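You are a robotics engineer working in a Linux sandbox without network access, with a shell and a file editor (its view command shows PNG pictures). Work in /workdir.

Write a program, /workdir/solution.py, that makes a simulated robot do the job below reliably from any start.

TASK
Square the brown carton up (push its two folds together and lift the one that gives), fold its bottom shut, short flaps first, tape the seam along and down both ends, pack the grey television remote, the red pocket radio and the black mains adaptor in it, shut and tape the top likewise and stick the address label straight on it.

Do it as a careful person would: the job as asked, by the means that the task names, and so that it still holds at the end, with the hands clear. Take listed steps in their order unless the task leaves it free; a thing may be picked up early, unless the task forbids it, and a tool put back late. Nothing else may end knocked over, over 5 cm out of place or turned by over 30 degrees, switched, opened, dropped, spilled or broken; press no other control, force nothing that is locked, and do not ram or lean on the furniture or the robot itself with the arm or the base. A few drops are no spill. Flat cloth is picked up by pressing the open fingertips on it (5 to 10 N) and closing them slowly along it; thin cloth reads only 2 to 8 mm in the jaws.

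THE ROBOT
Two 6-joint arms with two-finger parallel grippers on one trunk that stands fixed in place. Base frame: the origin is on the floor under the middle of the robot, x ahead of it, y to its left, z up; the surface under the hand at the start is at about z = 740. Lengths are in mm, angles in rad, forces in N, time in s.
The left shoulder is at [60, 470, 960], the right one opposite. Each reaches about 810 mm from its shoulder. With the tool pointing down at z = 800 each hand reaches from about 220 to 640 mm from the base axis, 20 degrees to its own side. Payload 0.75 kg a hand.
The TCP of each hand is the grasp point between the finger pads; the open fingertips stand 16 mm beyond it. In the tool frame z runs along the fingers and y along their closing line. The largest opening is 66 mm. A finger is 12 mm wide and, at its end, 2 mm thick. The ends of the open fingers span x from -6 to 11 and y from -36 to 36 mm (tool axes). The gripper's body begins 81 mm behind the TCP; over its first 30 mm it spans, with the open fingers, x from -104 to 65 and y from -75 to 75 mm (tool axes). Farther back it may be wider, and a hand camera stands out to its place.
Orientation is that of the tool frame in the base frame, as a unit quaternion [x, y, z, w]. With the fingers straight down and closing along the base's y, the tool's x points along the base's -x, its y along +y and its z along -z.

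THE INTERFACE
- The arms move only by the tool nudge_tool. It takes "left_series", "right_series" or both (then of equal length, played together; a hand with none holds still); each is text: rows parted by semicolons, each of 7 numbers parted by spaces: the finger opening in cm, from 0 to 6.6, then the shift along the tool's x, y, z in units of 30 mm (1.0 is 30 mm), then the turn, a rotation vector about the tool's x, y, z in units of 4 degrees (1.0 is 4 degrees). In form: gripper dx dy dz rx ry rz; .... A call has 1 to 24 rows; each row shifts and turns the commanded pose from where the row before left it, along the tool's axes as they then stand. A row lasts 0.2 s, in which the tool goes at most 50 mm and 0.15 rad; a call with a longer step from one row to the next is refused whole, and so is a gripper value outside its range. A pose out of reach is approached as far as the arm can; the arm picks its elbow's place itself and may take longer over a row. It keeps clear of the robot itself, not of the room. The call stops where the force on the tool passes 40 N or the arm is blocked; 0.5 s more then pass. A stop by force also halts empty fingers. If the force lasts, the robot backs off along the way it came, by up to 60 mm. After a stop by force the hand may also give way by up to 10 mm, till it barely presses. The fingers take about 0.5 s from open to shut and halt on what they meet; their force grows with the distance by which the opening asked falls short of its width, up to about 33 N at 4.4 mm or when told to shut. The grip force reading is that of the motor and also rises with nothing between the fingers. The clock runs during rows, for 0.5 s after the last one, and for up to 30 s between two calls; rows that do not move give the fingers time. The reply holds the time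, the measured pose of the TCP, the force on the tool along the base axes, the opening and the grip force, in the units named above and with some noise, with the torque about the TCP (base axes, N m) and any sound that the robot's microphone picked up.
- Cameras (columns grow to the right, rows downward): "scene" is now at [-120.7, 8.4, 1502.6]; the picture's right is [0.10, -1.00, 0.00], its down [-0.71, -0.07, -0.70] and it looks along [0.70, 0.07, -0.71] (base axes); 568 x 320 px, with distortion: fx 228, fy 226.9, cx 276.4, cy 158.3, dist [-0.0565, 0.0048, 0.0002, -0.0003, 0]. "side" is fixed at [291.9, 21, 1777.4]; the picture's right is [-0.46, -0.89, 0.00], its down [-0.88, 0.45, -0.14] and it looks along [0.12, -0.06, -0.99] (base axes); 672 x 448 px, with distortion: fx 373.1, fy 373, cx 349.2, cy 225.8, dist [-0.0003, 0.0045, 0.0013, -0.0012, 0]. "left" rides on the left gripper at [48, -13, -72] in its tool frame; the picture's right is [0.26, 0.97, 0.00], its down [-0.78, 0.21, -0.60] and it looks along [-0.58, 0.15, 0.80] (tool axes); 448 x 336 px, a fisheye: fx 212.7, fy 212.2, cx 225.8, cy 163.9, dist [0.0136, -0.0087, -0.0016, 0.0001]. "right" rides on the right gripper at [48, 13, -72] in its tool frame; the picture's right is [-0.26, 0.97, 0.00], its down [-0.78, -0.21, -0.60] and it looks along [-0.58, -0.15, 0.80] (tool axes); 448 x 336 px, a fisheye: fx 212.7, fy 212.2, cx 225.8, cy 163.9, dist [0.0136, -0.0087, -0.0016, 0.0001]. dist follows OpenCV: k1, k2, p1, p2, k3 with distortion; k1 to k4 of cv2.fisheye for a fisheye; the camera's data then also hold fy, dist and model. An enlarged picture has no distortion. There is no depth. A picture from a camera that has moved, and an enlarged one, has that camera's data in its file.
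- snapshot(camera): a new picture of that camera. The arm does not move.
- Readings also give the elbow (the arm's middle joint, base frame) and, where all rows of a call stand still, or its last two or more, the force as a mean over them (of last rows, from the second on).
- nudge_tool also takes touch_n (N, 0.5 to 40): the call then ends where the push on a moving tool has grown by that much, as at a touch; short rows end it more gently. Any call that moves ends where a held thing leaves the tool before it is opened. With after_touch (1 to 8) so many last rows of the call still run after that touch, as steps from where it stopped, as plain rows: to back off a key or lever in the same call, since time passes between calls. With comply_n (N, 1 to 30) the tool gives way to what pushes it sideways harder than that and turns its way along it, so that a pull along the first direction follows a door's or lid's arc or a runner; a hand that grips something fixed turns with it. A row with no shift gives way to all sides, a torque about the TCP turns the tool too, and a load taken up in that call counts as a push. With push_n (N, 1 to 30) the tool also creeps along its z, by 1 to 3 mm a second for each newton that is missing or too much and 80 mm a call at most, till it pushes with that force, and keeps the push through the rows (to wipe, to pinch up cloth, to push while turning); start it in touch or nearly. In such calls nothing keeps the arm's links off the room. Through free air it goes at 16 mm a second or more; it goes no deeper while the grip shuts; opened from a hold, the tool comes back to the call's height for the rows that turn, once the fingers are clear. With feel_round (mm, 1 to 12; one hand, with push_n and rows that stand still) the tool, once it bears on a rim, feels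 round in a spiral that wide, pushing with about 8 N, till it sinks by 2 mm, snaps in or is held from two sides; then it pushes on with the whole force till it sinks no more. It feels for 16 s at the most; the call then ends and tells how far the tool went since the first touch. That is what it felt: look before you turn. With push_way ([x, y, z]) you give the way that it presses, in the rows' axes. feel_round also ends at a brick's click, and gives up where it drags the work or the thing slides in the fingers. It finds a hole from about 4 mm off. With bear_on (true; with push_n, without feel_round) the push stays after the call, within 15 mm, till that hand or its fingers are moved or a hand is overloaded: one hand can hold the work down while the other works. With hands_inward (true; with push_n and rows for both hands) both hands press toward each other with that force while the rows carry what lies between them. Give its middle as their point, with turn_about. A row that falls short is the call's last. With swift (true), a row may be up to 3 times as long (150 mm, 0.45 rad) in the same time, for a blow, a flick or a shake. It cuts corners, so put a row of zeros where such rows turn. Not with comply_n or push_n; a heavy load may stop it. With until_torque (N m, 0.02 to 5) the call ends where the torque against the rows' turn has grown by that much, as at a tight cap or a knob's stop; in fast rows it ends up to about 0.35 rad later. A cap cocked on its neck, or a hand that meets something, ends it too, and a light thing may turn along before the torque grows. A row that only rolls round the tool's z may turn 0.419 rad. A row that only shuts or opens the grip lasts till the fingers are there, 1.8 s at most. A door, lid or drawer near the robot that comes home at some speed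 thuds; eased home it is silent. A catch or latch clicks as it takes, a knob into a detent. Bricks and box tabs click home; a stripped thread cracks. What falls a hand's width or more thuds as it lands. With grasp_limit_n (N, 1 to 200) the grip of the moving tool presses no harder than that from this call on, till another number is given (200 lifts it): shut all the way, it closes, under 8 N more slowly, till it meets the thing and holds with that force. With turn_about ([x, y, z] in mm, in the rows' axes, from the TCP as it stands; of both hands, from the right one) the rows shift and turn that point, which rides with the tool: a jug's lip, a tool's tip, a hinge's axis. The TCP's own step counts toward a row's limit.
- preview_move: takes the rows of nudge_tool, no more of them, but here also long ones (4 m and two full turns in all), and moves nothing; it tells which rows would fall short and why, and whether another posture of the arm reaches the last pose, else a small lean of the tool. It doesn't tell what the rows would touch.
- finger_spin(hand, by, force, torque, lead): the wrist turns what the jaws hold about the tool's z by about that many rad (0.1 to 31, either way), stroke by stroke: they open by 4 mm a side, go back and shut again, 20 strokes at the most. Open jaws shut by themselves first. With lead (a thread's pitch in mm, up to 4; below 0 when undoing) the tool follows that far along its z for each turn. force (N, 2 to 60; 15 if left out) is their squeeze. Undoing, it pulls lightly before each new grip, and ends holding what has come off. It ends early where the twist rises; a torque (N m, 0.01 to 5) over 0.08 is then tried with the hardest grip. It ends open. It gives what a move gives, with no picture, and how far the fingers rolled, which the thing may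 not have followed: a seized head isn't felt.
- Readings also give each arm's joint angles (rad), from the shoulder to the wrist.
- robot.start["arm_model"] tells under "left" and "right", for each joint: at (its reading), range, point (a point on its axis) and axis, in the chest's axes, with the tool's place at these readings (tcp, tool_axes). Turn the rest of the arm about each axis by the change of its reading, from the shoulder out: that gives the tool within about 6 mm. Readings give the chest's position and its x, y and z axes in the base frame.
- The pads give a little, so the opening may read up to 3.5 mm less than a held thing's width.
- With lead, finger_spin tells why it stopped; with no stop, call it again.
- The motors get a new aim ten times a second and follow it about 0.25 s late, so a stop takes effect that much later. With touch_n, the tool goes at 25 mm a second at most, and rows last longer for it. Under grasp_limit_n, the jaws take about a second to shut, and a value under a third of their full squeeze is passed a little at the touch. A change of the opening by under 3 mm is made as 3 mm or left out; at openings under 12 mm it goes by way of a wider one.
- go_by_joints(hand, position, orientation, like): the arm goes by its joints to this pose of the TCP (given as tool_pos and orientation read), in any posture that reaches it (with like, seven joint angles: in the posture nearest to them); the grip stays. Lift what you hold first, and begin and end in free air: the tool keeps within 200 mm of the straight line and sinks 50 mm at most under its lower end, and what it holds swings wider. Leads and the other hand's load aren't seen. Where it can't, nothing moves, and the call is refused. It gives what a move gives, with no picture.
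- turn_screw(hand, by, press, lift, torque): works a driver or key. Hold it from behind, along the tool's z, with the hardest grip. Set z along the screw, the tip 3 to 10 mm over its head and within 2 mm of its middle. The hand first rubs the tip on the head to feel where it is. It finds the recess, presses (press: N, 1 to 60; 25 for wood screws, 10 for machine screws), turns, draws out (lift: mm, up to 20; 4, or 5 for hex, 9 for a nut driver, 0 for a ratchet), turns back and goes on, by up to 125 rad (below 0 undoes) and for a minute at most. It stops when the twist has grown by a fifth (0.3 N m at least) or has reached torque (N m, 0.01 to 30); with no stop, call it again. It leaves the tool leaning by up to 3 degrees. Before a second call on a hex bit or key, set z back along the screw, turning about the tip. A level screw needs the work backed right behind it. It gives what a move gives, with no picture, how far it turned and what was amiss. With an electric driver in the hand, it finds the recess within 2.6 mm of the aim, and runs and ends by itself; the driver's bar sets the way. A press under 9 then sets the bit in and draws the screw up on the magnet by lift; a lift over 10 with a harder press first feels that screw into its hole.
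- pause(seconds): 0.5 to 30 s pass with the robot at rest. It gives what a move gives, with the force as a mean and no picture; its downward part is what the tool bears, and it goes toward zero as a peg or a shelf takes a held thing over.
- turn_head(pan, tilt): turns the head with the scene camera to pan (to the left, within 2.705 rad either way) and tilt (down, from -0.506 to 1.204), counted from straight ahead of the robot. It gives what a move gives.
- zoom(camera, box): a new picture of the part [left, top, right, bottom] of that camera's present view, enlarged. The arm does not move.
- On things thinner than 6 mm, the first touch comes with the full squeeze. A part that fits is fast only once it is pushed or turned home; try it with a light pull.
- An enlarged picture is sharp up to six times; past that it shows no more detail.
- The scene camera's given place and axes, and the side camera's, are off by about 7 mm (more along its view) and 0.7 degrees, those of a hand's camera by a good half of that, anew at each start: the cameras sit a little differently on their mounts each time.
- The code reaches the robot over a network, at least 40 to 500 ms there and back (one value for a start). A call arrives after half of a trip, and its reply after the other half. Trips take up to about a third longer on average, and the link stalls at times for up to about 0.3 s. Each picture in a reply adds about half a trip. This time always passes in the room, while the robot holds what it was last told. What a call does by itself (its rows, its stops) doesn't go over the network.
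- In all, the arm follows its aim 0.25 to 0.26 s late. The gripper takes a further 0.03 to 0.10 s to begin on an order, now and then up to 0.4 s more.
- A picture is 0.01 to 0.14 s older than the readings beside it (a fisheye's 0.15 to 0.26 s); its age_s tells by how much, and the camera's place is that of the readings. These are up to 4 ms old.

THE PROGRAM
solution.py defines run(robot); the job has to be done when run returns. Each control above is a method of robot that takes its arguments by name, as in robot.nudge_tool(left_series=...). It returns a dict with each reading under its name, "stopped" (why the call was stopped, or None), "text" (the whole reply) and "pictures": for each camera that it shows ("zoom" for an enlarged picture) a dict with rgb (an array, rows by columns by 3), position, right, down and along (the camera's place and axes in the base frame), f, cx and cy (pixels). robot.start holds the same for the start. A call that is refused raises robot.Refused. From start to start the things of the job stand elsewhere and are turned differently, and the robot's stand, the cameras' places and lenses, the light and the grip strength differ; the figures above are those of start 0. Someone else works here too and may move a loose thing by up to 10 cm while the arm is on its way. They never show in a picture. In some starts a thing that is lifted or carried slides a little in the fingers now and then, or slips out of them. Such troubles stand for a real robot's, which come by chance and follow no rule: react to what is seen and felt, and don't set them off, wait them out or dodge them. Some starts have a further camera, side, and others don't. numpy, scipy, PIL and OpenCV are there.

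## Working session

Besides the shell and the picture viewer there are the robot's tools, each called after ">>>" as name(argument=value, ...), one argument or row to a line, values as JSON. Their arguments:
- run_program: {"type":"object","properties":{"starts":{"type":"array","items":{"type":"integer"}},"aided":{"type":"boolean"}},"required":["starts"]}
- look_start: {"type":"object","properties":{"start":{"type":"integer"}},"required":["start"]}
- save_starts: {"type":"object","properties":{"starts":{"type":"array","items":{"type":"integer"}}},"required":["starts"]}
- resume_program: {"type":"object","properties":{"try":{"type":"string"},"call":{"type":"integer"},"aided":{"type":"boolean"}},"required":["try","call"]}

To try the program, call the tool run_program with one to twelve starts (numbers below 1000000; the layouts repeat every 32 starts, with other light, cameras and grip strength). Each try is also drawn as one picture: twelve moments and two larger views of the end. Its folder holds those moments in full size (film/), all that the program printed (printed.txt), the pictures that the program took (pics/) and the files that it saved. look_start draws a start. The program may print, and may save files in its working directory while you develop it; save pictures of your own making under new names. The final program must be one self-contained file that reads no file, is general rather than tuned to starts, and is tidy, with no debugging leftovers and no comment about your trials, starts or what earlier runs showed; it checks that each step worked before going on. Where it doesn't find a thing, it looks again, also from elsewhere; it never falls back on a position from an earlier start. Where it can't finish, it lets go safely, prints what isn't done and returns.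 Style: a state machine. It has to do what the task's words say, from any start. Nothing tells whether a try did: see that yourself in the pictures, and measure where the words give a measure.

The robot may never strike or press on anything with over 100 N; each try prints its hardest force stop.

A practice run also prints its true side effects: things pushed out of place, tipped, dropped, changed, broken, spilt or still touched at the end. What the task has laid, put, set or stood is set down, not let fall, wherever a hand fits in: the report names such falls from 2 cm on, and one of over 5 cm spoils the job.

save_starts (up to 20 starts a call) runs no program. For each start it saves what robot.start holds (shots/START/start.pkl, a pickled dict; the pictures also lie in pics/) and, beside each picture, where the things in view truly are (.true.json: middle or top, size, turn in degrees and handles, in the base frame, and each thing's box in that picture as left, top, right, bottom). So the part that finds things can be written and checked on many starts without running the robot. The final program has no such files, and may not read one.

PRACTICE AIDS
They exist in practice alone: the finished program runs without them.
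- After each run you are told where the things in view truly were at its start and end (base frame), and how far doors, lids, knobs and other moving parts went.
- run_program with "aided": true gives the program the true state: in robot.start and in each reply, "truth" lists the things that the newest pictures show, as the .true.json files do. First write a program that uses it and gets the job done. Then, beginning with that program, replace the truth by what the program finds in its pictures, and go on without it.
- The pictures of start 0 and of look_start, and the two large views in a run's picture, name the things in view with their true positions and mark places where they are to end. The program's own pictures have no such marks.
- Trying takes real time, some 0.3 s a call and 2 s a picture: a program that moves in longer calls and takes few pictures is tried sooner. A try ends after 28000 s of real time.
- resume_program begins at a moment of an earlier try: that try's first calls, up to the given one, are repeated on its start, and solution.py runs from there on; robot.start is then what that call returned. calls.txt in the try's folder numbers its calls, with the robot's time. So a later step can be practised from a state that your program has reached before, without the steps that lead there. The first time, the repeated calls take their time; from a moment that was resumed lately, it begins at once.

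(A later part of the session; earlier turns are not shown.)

View /workdir/m.png

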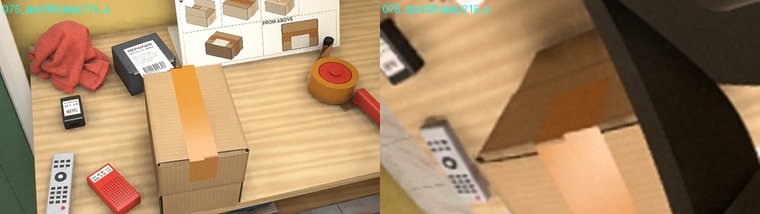

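```bash
cd /workdir; for t in 0 10; do sed -i -E "s/^(GUN_TO_TOOL = .* rot\(Y, )[-0-9]+\)/\1$t)/" src/b_things.py; echo "== $t"; python3 dry.py $(seq 0 28) | grep -E '!|cannot|tilt0|no room|Error' | cut -c1-200 | head -12; done; grep -n 'GUN_TO_TOOL' old/* lib.py 2>/dev/null | head -5; grep -n -i -E 'gun' summary.txt | head
```

```text
== 0
0 670 [350 -195] slide[0 -20] y0>0 | tilt14 | tape0:400 right wrist cannot follow to [  85. -121. 1070.] | tape1:400 right wrist cannot follow to [  85. -141.  998.]
1 696 [399 -195] slide[-80 50] y-2>12 | tilt14 | tape0:400 right wrist cannot follow to [ 120. -119. 1032.] | tape1:400 right wrist cannot follow to [ 120. -139.  960.]
2 672 [350 -195] slide[-30 40] y-13>4 | tilt14 | tape0:400 right wrist cannot follow to [  85. -121. 1070.] | tape1:400 right wrist cannot follow to [  85. -141.  998.]
3 649 [395 -195] slide[-10 -30] y-13>-4 | tilt14 | tape0:400 right wrist cannot follow to [ 130. -121. 1070.] | tape1:400 right wrist cannot follow to [ 116. -139.  960.]
4 672 [405 -195] slide[-80 0] y7>8 | tilt14 | tape0:400 right wrist cannot follow to [ 126. -119. 1032.] | tape1:400 right wrist cannot follow to [ 126. -139.  960.]
5 673 [373 -195] slide[-60 -10] y-12>8 | tilt14 | tape0:400 right wrist cannot follow to [ 108. -121. 1070.] | tape1:400 right wrist cannot follow to [ 108. -141.  998.]
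6 674 [405 -195] slide[-10 40] y1>12 | tilt26 | tape0:400 right wrist cannot follow to [ 126. -119. 1032.] | tape1:400 right wrist cannot follow to [ 126. -139.  960.]
7 670 [359 -195] slide[-30 -10] y11>-4 | tilt14 | tape0:400 right wrist cannot follow to [  94. -121. 1070.] | tape1:400 right wrist cannot follow to [  94. -141.  998.]
8 694 [377 -195] slide[-60 10] y14>0 | tilt14 | tape0:400 right wrist cannot follow to [ 112. -121. 1070.] | tape1:400 right wrist cannot follow to [ 112. -141.  998.]
9 671 [350 -195] slide[-20 0] y7>-4 | tilt14 | tape0:400 right wrist cannot follow to [  85. -121. 1070.] | tape1:400 right wrist cannot follow to [  85. -141.  998.]
10 675 [405 -195] slide[-100 20] y22>8 | tilt14 | tape0:400 right wrist cannot follow to [ 126. -119. 1032.] | tape1:400 right wrist cannot follow to [ 126. -139.  960.]
11 656 [350 -195] tilt14 | tape0:400 right wrist cannot follow to [  85. -121. 1070.] | tape1:400 right wrist cannot follow to [  85. -141.  998.]
== 10
0 670 [350 -195] slide[0 -20] y0>0 | tilt14 | tape0:400 right wrist cannot follow to [  71. -119. 1032.] | tape1:400 right wrist cannot follow to [  71. -139.  960.]
2 672 [350 -195] slide[-30 40] y-13>4 | tilt14 | tape0:400 right wrist cannot follow to [  71. -119. 1032.] | tape1:400 right wrist cannot follow to [  71. -139.  960.]
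7 670 [359 -195] slide[-30 -10] y11>-4 | tilt14 | tape0:400 right wrist cannot follow to [  80. -119. 1032.] | tape1:400 right wrist cannot follow to [  80. -139.  960.]
9 670 [350 -195] slide[-20 0] y7>-4 | tilt14 | tape0:400 right wrist cannot follow to [  71. -119. 1032.] | tape1:400 right wrist cannot follow to [  71. -139.  960.]
11 656 [350 -195] tilt14 | tape0:400 right wrist cannot follow to [  71. -119. 1032.] | tape1:400 right wrist cannot follow to [  71. -139.  960.]
14 674 [356 -195] slide[-60 10] y6>8 | tilt14 | tape0:400 right wrist cannot follow to [  77. -119. 1032.] | tape1:400 right wrist cannot follow to [  77. -139.  960.]
18 671 [350 -195] slide[0 0] y-14>0 | tilt14 | tape0:400 right wrist cannot follow to [  71. -119. 1032.] | tape1:400 right wrist cannot follow to [  71. -139.  960.]
19 671 [350 -195] slide[-10 -20] y-15>0 | tilt14 | tape0:400 right wrist cannot follow to [  71. -119. 1032.] | tape1:400 right wrist cannot follow to [  71. -139.  960.]
20 671 [350 -195] slide[-20 0] y6>0 | tilt14 | tape0:400 right wrist cannot follow to [  71. -119. 1032.] | tape1:400 right wrist cannot follow to [  71. -139.  960.]
old/e_job_span.py:227:        return p - axes @ GUN_TO_TOOL.T @ GUN_GRIP
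old/e_job_span.py:232:        weight = np.cross(axes @ GUN_TO_TOOL.T @ GUN_MASS, -GUN_WEIGHT * Z)
9:     red tape gun [405.0, -460.0, 769.0] [307.0, 125.0, 58.0] 10.0 [740.0, 798.0] [[316.0, -493.0, 769.0]]
40:     red tape gun [494.0, -485.0, 769.0] [307.0, 125.0, 58.0] 8.0 [740.0, 798.0] [[404.0, -515.0, 769.0]]
48:     red tape gun [448.0, -531.0, 769.0] [307.0, 125.0, 58.0] 3.0 [740.0, 798.0] [[355.0, -553.0, 769.0]]
78:     red tape gun [404.0, -466.0, 769.0] [307.0, 125.0, 58.0] 13.0 [740.0, 798.0] [[317.0, -504.0, 769.0]]
94:     red tape gun [405.0, -460.0, 769.0] [307.0, 125.0, 58.0] 10.0 [740.0, 798.0] [[316.0, -493.0, 769.0]]
117:     red tape gun [454.0, -435.0, 769.0] [307.0, 125.0, 58.0] 6.0 [740.0, 798.0] [[363.0, -462.0, 769.0]]
124:     red tape gun [444.0, -504.0, 769.0] [307.0, 125.0, 58.0] 17.0 [740.0, 798.0] [[359.0, -548.0, 769.0]]
132:     red tape gun [456.0, -469.0, 769.0] [307.0, 125.0, 58.0] 17.0 [740.0, 798.0] [[371.0, -513.0, 769.0]]
149:     red tape gun [397.0, -486.0, 769.0] [307.0, 125.0, 58.0] 18.0 [740.0, 798.0] [[314.0, -532.0, 769.0]]
194:     red tape gun [500.0, -515.0, 769.0] [307.0, 125.0, 58.0] 6.0 [740.0, 798.0] [[409.0, -543.0, 769.0]]
```

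```bash
cd /workdir && ls && wc -l src/*.py && cat src/a_base.py
```

```text
__pycache__
cal
dev.py
dry.py
ev.sh
exp.py
lag
last.sh
lay.py
layouts.pkl
lg.sh
lib.py
m.png
m2.png
mont.py
old
pics
plot.py
runs
shots
show.py
solution.py
src
src_064
src_067
start0
state
sub.py
summary.txt
t.py
t1.py
t2.py
t3.py
t4.py
tidy.sh
tl.sh
tv.py
util.py
v.py
  365 src/a_base.py
  104 src/b_things.py
  319 src/c_vision.py
  116 src/d_eyes.py
  714 src/e_job.py
 1618 total
"""Squares, folds, tapes, packs, closes and labels a carton with two arms. Lengths in mm, base frame."""
import collections
import functools
import itertools

import cv2
import numpy as np
from scipy.spatial.transform import Rotation

# ---------------------------------------------------------------- geometry

DEG = np.pi / 180
X, Y, Z = np.eye(3)
TABLE = 740.0
HANDS = ('left', 'right')


class Trouble(Exception):
    """A step did not work out."""


def require(fact, complaint):
    if not fact:
        raise Trouble(complaint)


def unit(v):
    return np.asarray(v, float) / np.linalg.norm(v)


def sind(a):
    return np.sin(a * DEG)


def cosd(a):
    return np.cos(a * DEG)


def rot(axis, degrees):
    return Rotation.from_rotvec(unit(axis) * degrees * DEG).as_matrix()


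def heading(degrees):
    return np.array([cosd(degrees), sind(degrees), 0.0])


def azimuth(v):
    return np.arctan2(v[1], v[0]) / DEG


def wrap(a, period=360):
    return (a + period / 2) % period - period / 2


def at_height(p, z):
    return np.array([p[0], p[1], z], float)


def frame(z, y):
    """Tool axes with the fingers along z, closing as nearly as possible along y."""
    z = unit(z)
    y = unit(y - z * (y @ z))
    return np.stack([np.cross(y, z), y, z], 1)


def leaning(towards, tilt, closing):
    """Tool axes with the fingers down, their tips leading by tilt degrees in a level direction."""
    return frame(-Z * cosd(tilt) + towards * sind(tilt), closing)


def by_tip(tip, axes):
    """The tool pose that puts the fingertips' end at a point."""
    return tip - 16 * axes[:, 2], axes


# ---------------------------------------------------------------- kinematics

UPPER, FORE, TOOL, BEND = 305.9, 300.0, 200.0, 0.1974
LIMITS = np.array([[-3.05, 3.05], [-1.81, 1.22], [0.035, 3.10], [-3.05, 3.05], [-1.83, 2.19], [-3.05, 3.05]])
SHOULDER = {'left': np.array([60.0, 470, 960]), 'right': np.array([60.0, -470, 960])}
SENSE = {'left': np.array([-1.0, 1, 1, -1, 1, -1]), 'right': np.ones(6)}
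STIFFNESS = np.array([250.0, 250, 300, 150, 150, 150])
FLANGE = np.array([[0.0, 0, 1], [0, 1, 0], [-1, 0, 0]])
PARK = {'left': np.array([0.25, -0.3, 1.85, 0, 1.55, 0.25]), 'right': np.array([-0.25, -0.3, 1.85, 0, 1.55, -0.25])}


def rx(a):
    c, s = np.cos(a), np.sin(a)
    return np.array([[1, 0, 0], [0, c, -s], [0, s, c]])


def ry(a):
    c, s = np.cos(a), np.sin(a)
    return np.array([[c, 0, s], [0, 1, 0], [-s, 0, c]])


def rz(a):
    c, s = np.cos(a), np.sin(a)
    return np.array([[c, -s, 0], [s, c, 0], [0, 0, 1]])


def links(hand, q):
    """Elbow, wrist, tool point and tool axes at these joint angles."""
    q = q * SENSE[hand]
    waist = rz(q[0])
    elbow = SHOULDER[hand] + waist @ ry(q[1] + BEND) @ Z * UPPER
    fore = waist @ ry(q[1] + q[2] - np.pi / 2)
    wrist = elbow + fore @ X * FORE
    axes = fore @ rx(q[3]) @ ry(q[4]) @ rx(q[5]) @ FLANGE
    return elbow, wrist, wrist + axes[:, 2] * TOOL, axes


def forward(hand, q):
    return links(hand, q)[2:]


def postures(hand, p, axes, spare=2.0):
    """All joint angles that reach a tool pose with some stretch to spare."""
    w = p - axes[:, 2] * TOOL - SHOULDER[hand]
    d = np.linalg.norm(w)
    if not 40 < d < UPPER + FORE - spare:
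        return []
    q0 = np.arctan2(w[1], w[0])
    q1 = np.arctan2(np.hypot(w[0], w[1]), w[2]) - np.arccos((UPPER**2 + d * d - FORE**2) / (2 * UPPER * d)) - BEND
    q2 = np.pi - np.arccos((UPPER**2 + FORE**2 - d * d) / (2 * UPPER * FORE)) + BEND
    m = (rz(q0) @ ry(q1 + q2 - np.pi / 2)).T @ axes @ FLANGE.T
    found = [np.array([q0, q1, q2, np.arctan2(s * m[1, 0], -s * m[2, 0]), s * np.arccos(np.clip(m[0, 0], -1, 1)),
                       np.arctan2(s * m[0, 1], s * m[0, 2])]) * SENSE[hand] for s in (1, -1)]
    return [q for q in found if np.all(q > LIMITS[:, 0]) and np.all(q < LIMITS[:, 1])]


def reaches(hand, poses, spare=8):
    return all(postures(hand, *pose, spare) for pose in poses)


def solve(hand, p, axes, near=None):
    found = postures(hand, p, axes)
    if not found:
        raise Trouble('the %s hand does not reach %s' % (hand, np.round(p)))
    return min(found, key=lambda q: abs(q[3]) - 0.8 * np.sign(q[4]) if near is None else abs(q - near).sum())


def straight(hand, q, goals, speed=150, spin=40):
    """Joint angles, one set a row, along straight lines through the goal poses."""
    p, axes = forward(hand, q)
    path = []
    for goal, goal_axes in goals:
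        turn = Rotation.from_matrix(axes.T @ goal_axes).as_rotvec()
        rows = max(1, int(np.ceil(5 * max(np.linalg.norm(goal - p) / speed, np.linalg.norm(turn) / DEG / spin) - 1e-6)))
        for k in np.arange(1, rows + 1) / rows:
            step = solve(hand, p + (goal - p) * k, axes @ Rotation.from_rotvec(turn * k).as_matrix(), q)
            if abs(step - q).max() > 1.3:
                raise Trouble('the %s wrist cannot follow to %s' % (hand, np.round(goal)))
            q = step
            path.append(q)
        p, axes = goal, goal_axes
    return path


def swing(start, end):
    rows = max(2, int(np.ceil((abs(end - start) / [0.09, 0.09, 0.11, 0.15, 0.13, 0.15]).max())))
    return [start + (end - start) * k / rows for k in range(1, rows + 1)]


def divided(rows):
    """The steps from each row of {hand: joint angles} to the next, none longer than the robot takes."""
    steps = []
    for start, end in zip(rows, rows[1:]):
        parts = 1
        for h in start:
            (p0, a0), (p1, a1) = forward(h, start[h]), forward(h, end[h])
            turn = Rotation.from_matrix(a0.T @ a1).magnitude()
            parts = max(parts, int(np.ceil(max(np.linalg.norm(p1 - p0) / 47, abs(end[h] - start[h]).max() / 0.2, turn / 0.145))))
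        steps += [{h: start[h] + (end[h] - start[h]) * k / parts for h in start} for k in range(1, parts + 1)]
    return steps


def lead(hand, q, way):
    """How far the motors' aim must be ahead of joints that turn this way, against friction and the arm's weight."""
    elbow, wrist, p = [(v - SHOULDER[hand])[:2] / 1000 for v in links(hand, q)[:3]]
    load = (0.5 * elbow + 0.9 * wrist + 0.6 * p) @ unit(wrist)
    friction = np.array([3.0, 10 + 9 * load, 8.0, 4.5, 4.0, 4.0])
    return (friction * way + [0, -5.6 - 22.3 * load, -3.7, 0, 0, 0]) / 1000


def tip_of(pose):
    return pose[0] + 16 * pose[1][:, 2]


# ---------------------------------------------------------------- arms

class Arms:
    """Moves the arms in true coordinates, given the joints' offsets.

    aim is where a hand is meant to be and sent is what its motors were told. The two differ by the offsets, by the
    lead against friction and by a bias, which makes up for the error that is left or presses on something.
    """

    def __init__(self, robot):
        self.robot = robot
        self.reply = robot.start
        self.offset = {h: np.zeros(6) for h in HANDS}
        self.opening = dict.fromkeys(HANDS, 66.0)
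        self.sent, self.aim, self.way, self.bias = {}, {}, {}, {}
        self.adrift = set(HANDS)
        self.sounds = ''
        self.held = None
        for h in HANDS:
            self.halted(h)

    def halted(self, hand):
        """After a stop the motors aim at where the hand is."""
        self.sent[hand], self.aim[hand] = self.read(hand), self.joints(hand)
        self.way[hand], self.bias[hand] = np.zeros(6), np.zeros(6)

    def call(self, control, **arguments):
        try:
            reply = getattr(self.robot, control)(**arguments)
        except self.robot.Refused as refusal:
            raise Trouble('%s was refused: %s' % (control, refusal))
        if 'left_tool_pos' in reply:
            self.reply = reply
        self.sounds += ''.join(line for line in reply['text'].splitlines() if line.startswith('heard'))
        return reply

    def heard(self, sound):
        """Whether this was heard since the last time of asking."""
        sounds, self.sounds = self.sounds, ''
        return sound in sounds

    def read(self, hand):
        return np.delete(np.array(self.reply[hand + '_joint angles'], float), 2)

    def joints(self, hand):
        return self.read(hand) + self.offset[hand]

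    def pose(self, hand):
        return forward(hand, self.joints(hand))

    def tip(self, hand):
        return tip_of(self.pose(hand))

    def stretch(self, hand):
        return np.linalg.norm(links(hand, self.joints(hand))[1] - SHOULDER[hand])

    def target(self, hand):
        return forward(hand, self.aim[hand])

    def width(self, hand):
        return self.reply[hand + '_width']

    def play(self, paths, grips=None, steady=False, bias=None):
        """Runs joint paths together. The bias fades to the given one, or to none, unless steady."""
        rows = max(map(len, paths.values()))
        told = [{} for _ in range(rows)]
        for h, path in paths.items():
            final = self.bias[h] if steady else (bias or {}).get(h, np.zeros(6))
            for i in range(rows):
                q = path[min(i, len(path) - 1)]
                self.way[h] = np.clip(self.way[h] + (q - self.aim[h]) / 0.004, -1, 1)
                self.aim[h] = q
                fade = min(1, (i + 1) / min(rows, 3))
                told[i][h] = q - self.offset[h] + lead(h, q, self.way[h]) + self.bias[h] + (final - self.bias[h]) * fade
            self.bias[h] = final
        self.opening.update(grips or {})
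        self.send(told)

    def send(self, told):
        """Sends rows of {hand: joint angles}. Friction alone can trip a stop, most of all in a stretched arm, so it goes on."""
        stops = 0
        while stops < (6 if any(self.stretch(h) > 525 for h in told[0]) else 2):
            steps = divided([{h: self.sent[h] for h in told[0]}] + told)
            for first in range(0, len(steps), 24):
                batch = steps[first:first + 24]
                series = {h + '_series': self.series(h, [step[h] for step in batch]) for h in told[0]}
                stopped = self.call('nudge_tool', **series)['stopped']
                if stopped:
                    break
                self.sent.update(batch[-1])
            else:
                return
            self.sent = {h: self.read(h) for h in HANDS}
            self.adrift.update(HANDS)
            stops += 1 if 'left the tool' not in stopped else 6 if self.held else 0.4
            told = steps[first + np.argmin([sum(abs(q - self.sent[h]).sum() for h, q in step.items()) for step in batch]):]
        for h in HANDS:
            self.halted(h)
        raise Trouble('the arm was ' + stopped)

    def series(self, hand, path):
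        p, axes = forward(hand, self.sent[hand])
        rows = []
        for q in path:
            p1, axes1 = forward(hand, q)
            step = np.r_[axes.T @ (p1 - p) / 30, Rotation.from_matrix(axes.T @ axes1).as_rotvec() / DEG / 4]
            rows.append('%.2f ' % (self.opening[hand] / 10) + ' '.join('%.5f' % v for v in step))
            p, axes = p1, axes1
        return ';'.join(rows)

    def move(self, goals, grips=None, speed=150, spin=35, **options):
        """Straight lines through {hand: poses}. Lists of equal length keep in step."""
        legs = {h: [] for h in goals}
        for i in range(max(map(len, goals.values()))):
            leg = {h: straight(h, legs[h][-1] if legs[h] else self.aim[h], [g[min(i, len(g) - 1)]], speed, spin)
                   for h, g in goals.items()}
            rows = max(map(len, leg.values()))
            for h, path in leg.items():
                known = np.array([legs[h][-1] if legs[h] else self.aim[h]] + path)
                when = np.arange(1, rows + 1) / rows * len(path)
                legs[h] += list(np.stack([np.interp(when, np.arange(len(known)), column) for column in known.T], 1))
        self.play(legs, grips, **options)

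    def go(self, hand, *goals, grip=None, **options):
        self.move({hand: goals}, None if grip is None else {hand: grip}, **options)

    def shift(self, hand, by, **options):
        p, axes = self.target(hand)
        self.go(hand, (p + by, axes), **options)

    def fly(self, goals, grips=None):
        """Joint moves through free air to {hand: pose}."""
        self.play({h: swing(self.aim[h], solve(h, *pose)) for h, pose in goals.items()}, grips)

    def creep(self, goals, grips=None, speed=60):
        """Goes from where the hands really are through {hand: poses}, so that the error so far is made up for."""
        for h in goals:
            self.aim[h] = self.joints(h)
            self.bias[h] = self.sent[h] - self.read(h) - lead(h, self.aim[h], self.way[h])
        self.move(goals, grips, speed=speed, steady=True)

    def settle(self, *hands, within=2.0, tries=2):
        wanted = {h: self.target(h) for h in hands}
        for _ in range(tries):
            off = {h: [pose] for h, pose in wanted.items() if np.linalg.norm(self.pose(h)[0] - pose[0]) > within}
            if off:
                self.creep(off)

    def press(self, forces):
        """Leans on what the fingertips touch with about {hand: force in N}, for as long as the moves are steady."""
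        bias = {}
        for h, force in forces.items():
            q = self.aim[h] = self.joints(h)
            torque = np.array([(tip_of(forward(h, q + step)) - self.tip(h)) @ force for step in np.eye(6) / 1000])
            self.way[h] = np.clip(self.way[h] + torque, -1, 1)
            bias[h] = torque / STIFFNESS
        self.play({h: [self.aim[h]] * 3 for h in forces}, bias=bias)

    def grip(self, hand, opening, rows=3):
        self.play({hand: [self.aim[hand]] * rows}, {hand: opening}, steady=True)

    def parked(self, hand):
        return np.allclose(self.aim[hand], PARK[hand], atol=0.1)

    def park(self, *hands):
        """Swings open hands out of the way. The first time, a move to a given pose makes the motors' aim known."""
        hands = hands or HANDS
        self.play({h: swing(self.aim[h], PARK[h]) for h in hands}, dict.fromkeys(hands, 66))
        for h in self.adrift.intersection(hands):
            sent = PARK[h] - self.offset[h]
            p, axes = forward(h, sent)
            self.call('go_by_joints', hand=h, position=p.tolist(), orientation=Rotation.from_matrix(axes).as_quat().tolist(),
                      like=np.insert(sent, 2, 0).tolist())
            self.halted(h)
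            self.sent[h], self.aim[h] = sent, PARK[h]
            self.adrift.remove(h)
```

```bash
cd /workdir && cat src/b_things.py && cat dev.py && cat solution.py
```

```text
# ---------------------------------------------------------------- the things of the job

HALF_LONG, HALF_WIDE, HALF_FLAT = 113.5, 78.5, 186.5
CARD, WALL, FLAP = 3.5, 92.0, 75.5
ITEMS = {'remote': (150, 44, 20), 'radio': (105, 56, 28), 'adaptor': (76, 46, 30)}
# In the carton: across, turn, height over the floor, the hand's lean. Only the flat remote lies under the short flaps.
STOWED = {'remote': (36, 0, 0, 15), 'adaptor': (-26, 0, 0, -12), 'radio': (-11, -90, 30, 0)}
GRIP = (0, 0, 9)
GUN_GRIP = np.array([-200.0, 34, -7])
GUN_TO_TOOL = np.diag([-1.0, 1, -1]) @ rot(Y, 10)
GUN_MASS, GUN_WEIGHT = np.array([80.0, 15, 0]), 3.8
ROLL_TO_ROLLER, ROLLER, HANDLE = (110, -59), 12.0, 23.0
OUT, TAPE_FORCE = HALF_LONG + ROLLER, 5.5


class Place:
    """A level frame: its origin, u along the thing and away from the robot, v to the left."""

    def __init__(self, origin, yaw, **findings):
        self.__dict__.update(findings)
        self.origin = np.array(origin, float)
        self.yaw = yaw
        self.u, self.v = heading(yaw), heading(yaw + 90)

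    def at(self, along=0.0, across=0.0, up=0.0):
        return self.origin + along * self.u + across * self.v + up * Z

    def local(self, p):
        return (p - self.origin) @ np.array([self.u, self.v, Z]).T

    def grid(self, alongs, acrosses, up=0.0):
        return np.array([self.at(along, across, up) for along in alongs for across in acrosses])

    def outline(self, length, width):
        steps = np.linspace(-0.5, 0.5, 11)
        return np.concatenate([self.grid(steps * length, (-width / 2, width / 2)), self.grid((-length / 2, length / 2), steps * width)])

    def distance(self, points, length, width):
        """From the nearest of the points to a rectangle about the origin, seen from above."""
        return np.linalg.norm(np.maximum(0, abs(self.local(points)[:, :2]) - [length / 2, width / 2]), axis=1).min()


class Gun:
    """The tape gun in the right hand. Its axes run to its nose, to its roll and along its roller.

    It is worked nose down, by the roller's place along the lid and up from it, and by how far the nose leans towards
    the robot. droop is how far it has turned in the jaws, and twist how far the wrist is wrung against it.
    """

    def __init__(self, arms, lid):
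        self.arms, self.lid = arms, lid
        self.droop = self.twist = 0.0

    def axes(self, lean):
        return rot(self.lid.v, lean) @ np.stack([-Z, self.lid.u, -self.lid.v], 1)

    def hold(self):
        return rot(Y, -self.droop) @ GUN_TO_TOOL @ rot(Z, self.twist)

    def pose(self, along, up, lean):
        return self.lid.at(along, 0, up) + self.axes(lean) @ GUN_GRIP, self.axes(lean) @ self.hold()

    def roller(self):
        p, axes = self.arms.pose('right')
        return p - axes @ self.hold().T @ GUN_GRIP

    def where(self):
        return self.lid.local(self.roller())[::2]

    def roll(self, *steps):
        self.arms.go('right', *[self.pose(*step) for step in steps], speed=50, spin=25, steady=True)

    def lever(self, lean, normal):
        return np.cross(normal, self.axes(lean) @ GUN_GRIP) @ self.arms.pose('right')[1][:, 2]

    def bearing(self, lean, normal):
        """The force with which a surface bears the roller, from the torque on the wrist less the gun's weight."""
        weight = np.cross(self.axes(lean) @ GUN_MASS, -GUN_WEIGHT * Z)
        torque = 1000 * np.array(self.arms.reply['right_wrist_torque']) - weight
        return torque @ self.arms.pose('right')[1][:, 2] / self.lever(lean, normal)

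    def bear(self, along, up, lean, normal, force, most):
        """Rolls to a spot and pushes on into the surface till the roller bears with that force. Gives the new spot."""
        spot, way = np.array([along, up], float), -np.array([normal @ self.lid.u, normal @ Z])
        self.roll((*spot, lean))
        for _ in range(6):
            step = min(8, most, 3 * (force - self.bearing(lean, normal)))
            if step < 1.5:
                break
            spot, most = spot + step * way, most - step
            self.roll((*spot, lean))
        return spot

    def wring(self, along, up, lean, normal):
        """Rolls to a spot on a wall and presses there by turning the wrist, since the gun gives in the jaws."""
        self.roll((along, up, lean))
        for _ in range(8):
            step = min(5, 25 - abs(self.twist), 1 + 2.5 * (TAPE_FORCE - self.bearing(lean, normal)))
            if step < 1.2:
                break
            self.twist -= step * np.sign(self.lever(lean, normal))
            self.roll((along, up, lean))
"""Dev harness: loads src/*.py into one namespace, adds logging, truth and stage snapshots."""
import os,re,sys,glob,pickle,threading,time,traceback,types
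_m=types.ModuleType('job'); sys.modules['job']=_m; NS=_m.__dict__
for f in sorted(glob.glob('/workdir/src/*.py')): exec(compile(open(f).read(),f,'exec'),NS)
globals().update({k:v for k,v in NS.items() if not k.startswith('__')})
import util
def f0(v): return '['+' '.join('%.0f'%x for x in np.ravel(v))+']'
def f1(v): return '['+' '.join('%.1f'%x for x in np.ravel(v))+']'
def f2(v): return '['+' '.join('%.2f'%x for x in np.ravel(v))+']'
def watchdog(limit):
    def kill(): time.sleep(limit); print('WATCHDOG',flush=True); os._exit(3)
    threading.Thread(target=kill,daemon=True).start()
class Spy:
    """Wraps the robot: counts calls, keeps the truth, logs."""
    def __init__(s,robot,limit):
        watchdog(limit); s.r=robot; s.start=robot.start; s.Refused=robot.Refused; s.n=0; s.out=open('log.txt','w'); s.truth={}; s.t=robot.start.get('time_s',0)
        s.no=int(re.search(r'start(\d+)',os.getcwd()).group(1)); s.take(robot.start); s.cams={}; s.job=None; s.watch={}; s.last=''
    def log(s,*a): print(*a,file=s.out,flush=True)
    def take(s,r):
        s.t=r.get('time_s',s.t)
        for t in r.get('truth') or []: s.truth[t['name'].replace('brown carton ','')]=dict(t,t=s.t)
        return r
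    def __getattr__(s,name):
        def f(**k):
            s.n+=1; r=s.take(getattr(s.r,name)(**k))
            e=[l for l in r['text'].split('\n') if l.startswith('heard')]
            if r.get('stopped'): e.append('STOP '+str(r['stopped'])[:90])
            if e: s.log('     #%d '%s.n+' / '.join(e)[:200])
            return r
        return f
    def rep(s,tag,hands=('left','right'),box=True):
        a=s.job.arms; t='#%d %s'%(s.n,tag)
        for h in hands:
            p,R=a.pose(h); c,C=a.target(h); tip=p+16*R[:,2]
            G_=GUNS[-1] if GUNS and s.job.state=='tape' else Gun(a,s.job.box)
            if s.job.state=='tape' and h=='right': tip=G_.lid.local(G_.roller())
            g=s.truth.get('red tape gun')
            if s.job.state in('take_gun','tape','return_gun') and h=='right' and g and g['t']==s.t and a.width(h)<35:
                G=R@G_.hold().T; c0=np.array(g['centre'],float); d=G.T@(np.array(g['handles'][0])-c0); an=wrap(azimuth(d)-azimuth([-93,-17]))
                bn=np.degrees(np.arctan2(d[2]-1,np.hypot(d[0],d[1]))); N=c0+G@rot(Z,an)@rot(Y,bn)@[140,-51,1]; B=true_place(s.truth,'box')[1]
                t+=' gun%s a%.0f b%.0f T%.2f d%.0f'%(f0(B.local(N)-[0,0,s.job.box.origin[2]+3.5-TABLE] if s.job.state=='tape' else G.T@(N-G_.roller())),an,bn,np.array(a.reply['right_wrist_torque'])@R[:,2],G_.twist)
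            t+=' |%s%s e%s F%s w%.0f'%(h[0].upper(),f0(tip),f0(p-c),f0(a.reply[h+'_ft_force']),a.width(h))
        b=s.box() if box else ''
        s.log(t+(b if b!=s.last else '')); s.last=b
    def dump(s):
        cams={k:dict(v,rgb=np.zeros(v['rgb'].shape[:2]+(0,))) for k,v in s.cams.items()}
        j=s.job; d=dict(arms={k:v for k,v in j.arms.__dict__.items() if k!='robot'},job={k:v for k,v in j.__dict__.items() if k not in('arms','eyes','put_back')},
            eyes={k:v for k,v in j.eyes.__dict__.items() if k not in('arms','S','v')},n=s.n,t=s.t,truth=s.truth,cams=cams)
        d['arms']['reply']={k:v for k,v in j.arms.reply.items() if k!='pictures'}
        pickle.dump(d,open('/workdir/state/%s_%d.pkl'%(os.path.basename(os.getcwd()),s.n),'wb'))
    def box(s):
        T=s.truth; t=' ||'; new=lambda n:n in T and T[n]['t']==s.t
        if new('inside'): t+=' in%s y%.0f'%(f0(T['inside']['top']),wrap(T['inside']['yaw'],180))
        elif new('brown carton'): c=T['brown carton']; t+=' C%s y%.0f'%(f0(c['centre']),c['yaw'])
        if new('brown carton') and T['brown carton']['tilt']!=90: t+=' t%s'%T['brown carton']['tilt']
        for n in ('left wall','right wall','back wall'):
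            if new(n): t+=' sq%.0f'%(T[n]['now'] if n[0]!='b' else 180-T[n]['now']); break
        for n in sorted(T):
            if 'flap' in n and 'brown' not in n and new(n) and abs(T[n]['now'])>1.5 and abs(T[n]['now']-90)>1.5: t+=' %s%.0f'%(''.join(w[0] for w in n.split()[:2]),T[n]['now'])
        if 'label' in s.job.state and new('address label'): c=T['address label']; t+=' L%s y%.0f t%s'%(f0(s.job.box.local(np.array(c['centre']))),wrap(c['yaw']+90-s.job.box.yaw),c.get('tilt'))
        if s.job.state=='pack':
            for k,n in NAMES.items():
                if new(n) and T[n]['centre']!=s.__dict__.get(k): t+=' %s%s y%.0f'%(k[:3],f0(T[n]['centre']),wrap(T[n]['yaw']+90,180)); s.__dict__[k]=T[n]['centre']
        return t
    def look(s,P,size,cam='side'):
        try:
            if cam not in s.cams: s.cams[cam]=s.snapshot(camera=cam)['pictures'][cam]
        except s.Refused: return s.look(P,size,'scene')
        p=s.cams[cam]; uv=util.project(p,P)[0]; hw=size/2*p['f']/((np.asarray(P)-p['position'])@p['along'])
        H,W=p['rgb'].shape[:2]; hw=min(hw,W/2); hh=hw*H/W
        u=np.clip(uv[0],hw,W-hw); v=np.clip(uv[1],hh,H-hh)
        s.zoom(camera=cam,box=[max(0,int(u-hw)),max(0,int(v-hh)),min(W,int(u+hw)),min(H,int(v+hh))])
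_play=Arms.play
GUNS=[]; _gi=Gun.__init__
def gi(s,*a):
    _gi(s,*a)
    if sys._getframe(1).f_code.co_name=='tape': GUNS.append(s)
Gun.__init__=gi
def play(self,paths,*a,**k):
    r=_play(self,paths,*a,**k); S=self.robot
    fr=[f for f in traceback.extract_stack() if f.filename.endswith('job.py')]
    fr=[f for f in fr if f.name not in('creep','roll','bear')] or fr
    tag='%s:%d'%(fr[-1].name,fr[-1].lineno) if fr else '?'
    S.rep(tag,list(paths))
    w=S.watch.get(S.job.state)
    if w: S.look(self.tip(list(paths)[-1]) if len(w)>2 else S.job.site.at(up=100),*w[:2])
    return r
Arms.play=play
NAMES={'remote':'grey television remote','radio':'red pocket radio','adaptor':'black mains adaptor'}
RealEyes=Eyes
def keep(S,kind,views,**k):
    for v in views: v.slopes={}; v.shades={}
    os.makedirs('data',exist_ok=True)
    pickle.dump(dict(kind=kind,views=[{a:b for a,b in v.__dict__.items()} for v in views],truth=S.truth,t=S.t,state=S.job.state,upright=S.job.upright,site=S.job.site and (S.job.site.origin,S.job.site.yaw),
        poses={h:S.job.arms.pose(h) for h in HANDS},gauge=np.zeros(3) if S.job.eyes.gauge is None else S.job.eyes.gauge,start=S.no,**k),open('data/%03d_%s.pkl'%(S.n,kind),'wb'))
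def data(pattern):
    for f in sorted(glob.glob('/workdir/runs/%s.pkl'%pattern)):
        d=pickle.load(open(f,'rb')); vs=[]
        for a in d['views']: v=View.__new__(View); v.__dict__.update(a); v.shades={}; vs.append(v)
        d['views']=vs; d['file']=f[14:]; yield d
def true_place(T,k):
    if k in ITEMS: t=T[NAMES[k]]; return t,Place(at_height(t['centre'],TABLE),wrap(t['yaw']+90,180))
    if k=='label': t=T['address label']; return t,Place(at_height(t['centre'],815),t['yaw']+90)
    if k=='gun': t=T['red tape gun']; return t,Place(at_height(np.array(t['centre'])+rot(Z,t['yaw'])@[30,8,1],770),t['yaw'])
    c=T['inside']; y=c['yaw']+90
    if k=='flat carton': return c,Place(at_height(np.array(c['top'])+40*heading(y)-76.5*heading(y+90),TABLE),y)
    if k=='opened carton': return c,Place(at_height(np.array(c['top'])+40*heading(y),TABLE),y)
    return c,Place(at_height(c['top'],TABLE),wrap(c['yaw'],180))
class TrueEyes(RealEyes):
    """The real eyes, with a log and a store of their pictures."""
    def __init__(s,arms): RealEyes.__init__(s,arms); s.S=arms.robot; s.v=[]; s.gauge=None
    def snapshot(s,c): v=RealEyes.snapshot(s,c); s.v.append(v); return v
    def look(s,*a): v=RealEyes.look(s,*a); s.v.append(v); return v
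    def calibrate(s): RealEyes.calibrate(s); s.v=[]; s.S.log('offsets',f1(s.errors['left'][6:]/DEG),f1(s.errors['right'][6:]/DEG))
    def flush(s,kind,p=None):
        if s.v: keep(s.S,kind.replace(' ','-'),s.v,place=p and p.__dict__,box=s.S.job.box and s.S.job.box.__dict__,flaps=s.S.job.flaps)
        s.v=[]
    def note(s,name,f,*a,**k):
        s.flush('misc'); p=None
        try: p=f(s,*a,**k); return p
        finally:
            n=len(s.v); s.flush(name,p); t='  #%d see %s (%d)'%(s.S.n,name,n)
            if p:
                t+=' %s y%.0f s%.2f'%(f0(p.origin[:2]),p.yaw,p.score)+(' '+f0(p.flaps) if hasattr(p,'flaps') else '')+(' lean%d'%p.lean if hasattr(p,'lean') else '')
                try:
                    c,T=true_place(s.S.truth,name)
                    if s.gauge is None: s.gauge=p.origin-T.origin; t+=' gauge'+f0(s.gauge)
                    t+=' err%s %.1f'%(f0((p.origin-T.origin-s.gauge)[:2]),wrap(p.yaw-T.yaw,180))+('' if c['t']>s.S.t-4 else ' old')
                except KeyError: pass
            s.S.log(t)
    def search(s,name,*a,**k): return s.note(name,RealEyes.search,name,*a,**k)
    def confirm(s,name,hand): return s.note(name,RealEyes.confirm,name,hand)
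def peek(j,hand,target,pos,zoom=None):
    a=j.arms; sg=1 if hand=='right' else -1; L=unit([-.58,-.15*sg,.8]); c=np.array([48,13*sg,-72.]); d=unit(np.array(target,float)-pos); best=None
    R0=Rotation.align_vectors([d],[L])[0].as_matrix()
    for r in range(0,360,15):
        R=rot(d,r)@R0; p=pos-R@c
        for q in postures(hand,p,R,10):
            sc=abs(q-a.aim[hand]).sum()+3*R[2,2]
            if p[2]>860 and (best is None or sc<best[0]): best=(sc,p,R)
    a.fly({hand:(best[1]+60*Z,best[2])}); a.go(hand,best[1:]); a.grip(hand,66)
    p=a.call('snapshot',camera=hand)['pictures'][hand]
    if zoom: a.call('zoom',camera=hand,box=[int(226-zoom),int(164-zoom*.75),int(226+zoom),int(164+zoom*.75)])
    a.shift(hand,60*Z); a.park(hand)
def drive(robot,limit=1200,until=(),watch={},true=True,state=None,end=None,most=99):
    S=Spy(robot,limit); S.watch=watch
    if true: NS['Eyes']=TrueEyes
    j=S.job=Job(S)
    if robot.start.get('time_s',0)>0:
        for f in sorted(glob.glob('/workdir/state/*_start%d_*.pkl'%S.no),reverse=True):
            d=pickle.load(open(f,'rb'))
            if abs(d.get('t',d['arms']['reply']['time_s'])-robot.start['time_s'])<2.5 and ('left_joint angles' not in robot.start or np.allclose(d['arms']['reply']['right_joint angles']+d['arms']['reply']['left_joint angles'],robot.start['right_joint angles']+robot.start['left_joint angles'],atol=.01)): break
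        else: raise SystemExit('no state %s %s'%(robot.start['time_s'],list(robot.start)))
        S.log('resumed',f)
        j.arms.__dict__.update(d['arms']); j.__dict__.update(d['job']); j.eyes.__dict__.update(d['eyes']); j.put_back=j.return_gun; S.n=d['n']; S.truth=d['truth']; S.cams=d['cams']; S.t=j.arms.reply['time_s']
    if state: j.state=state
    NS['print']=lambda *a:S.log('  #%d >>'%S.n,*a)
    try:
        for _ in range(100):
            S.dump(); S.log('== %s call %d t %.0f'%(j.state,S.n,S.t))
            if j.state=='done' or j.state in until: break
            was=j.state; j.step(); j.eyes.flush('after-'+was)
            if sum(v for k,v in j.setbacks.items() if k!='slides')>most: S.log('too many setbacks'); break
        if end: end(S,j)
    except Exception: S.log(''.join(l for l in traceback.format_exc().split('\n') if 'e_job' in l or not l.startswith(' '))[-500:])
    return S,j
import sys; sys.path.insert(0,'/workdir')
from dev import *
def run(robot):
    drive(robot,900,until=('turn_over','fold_long','take_label'),most=0)
```

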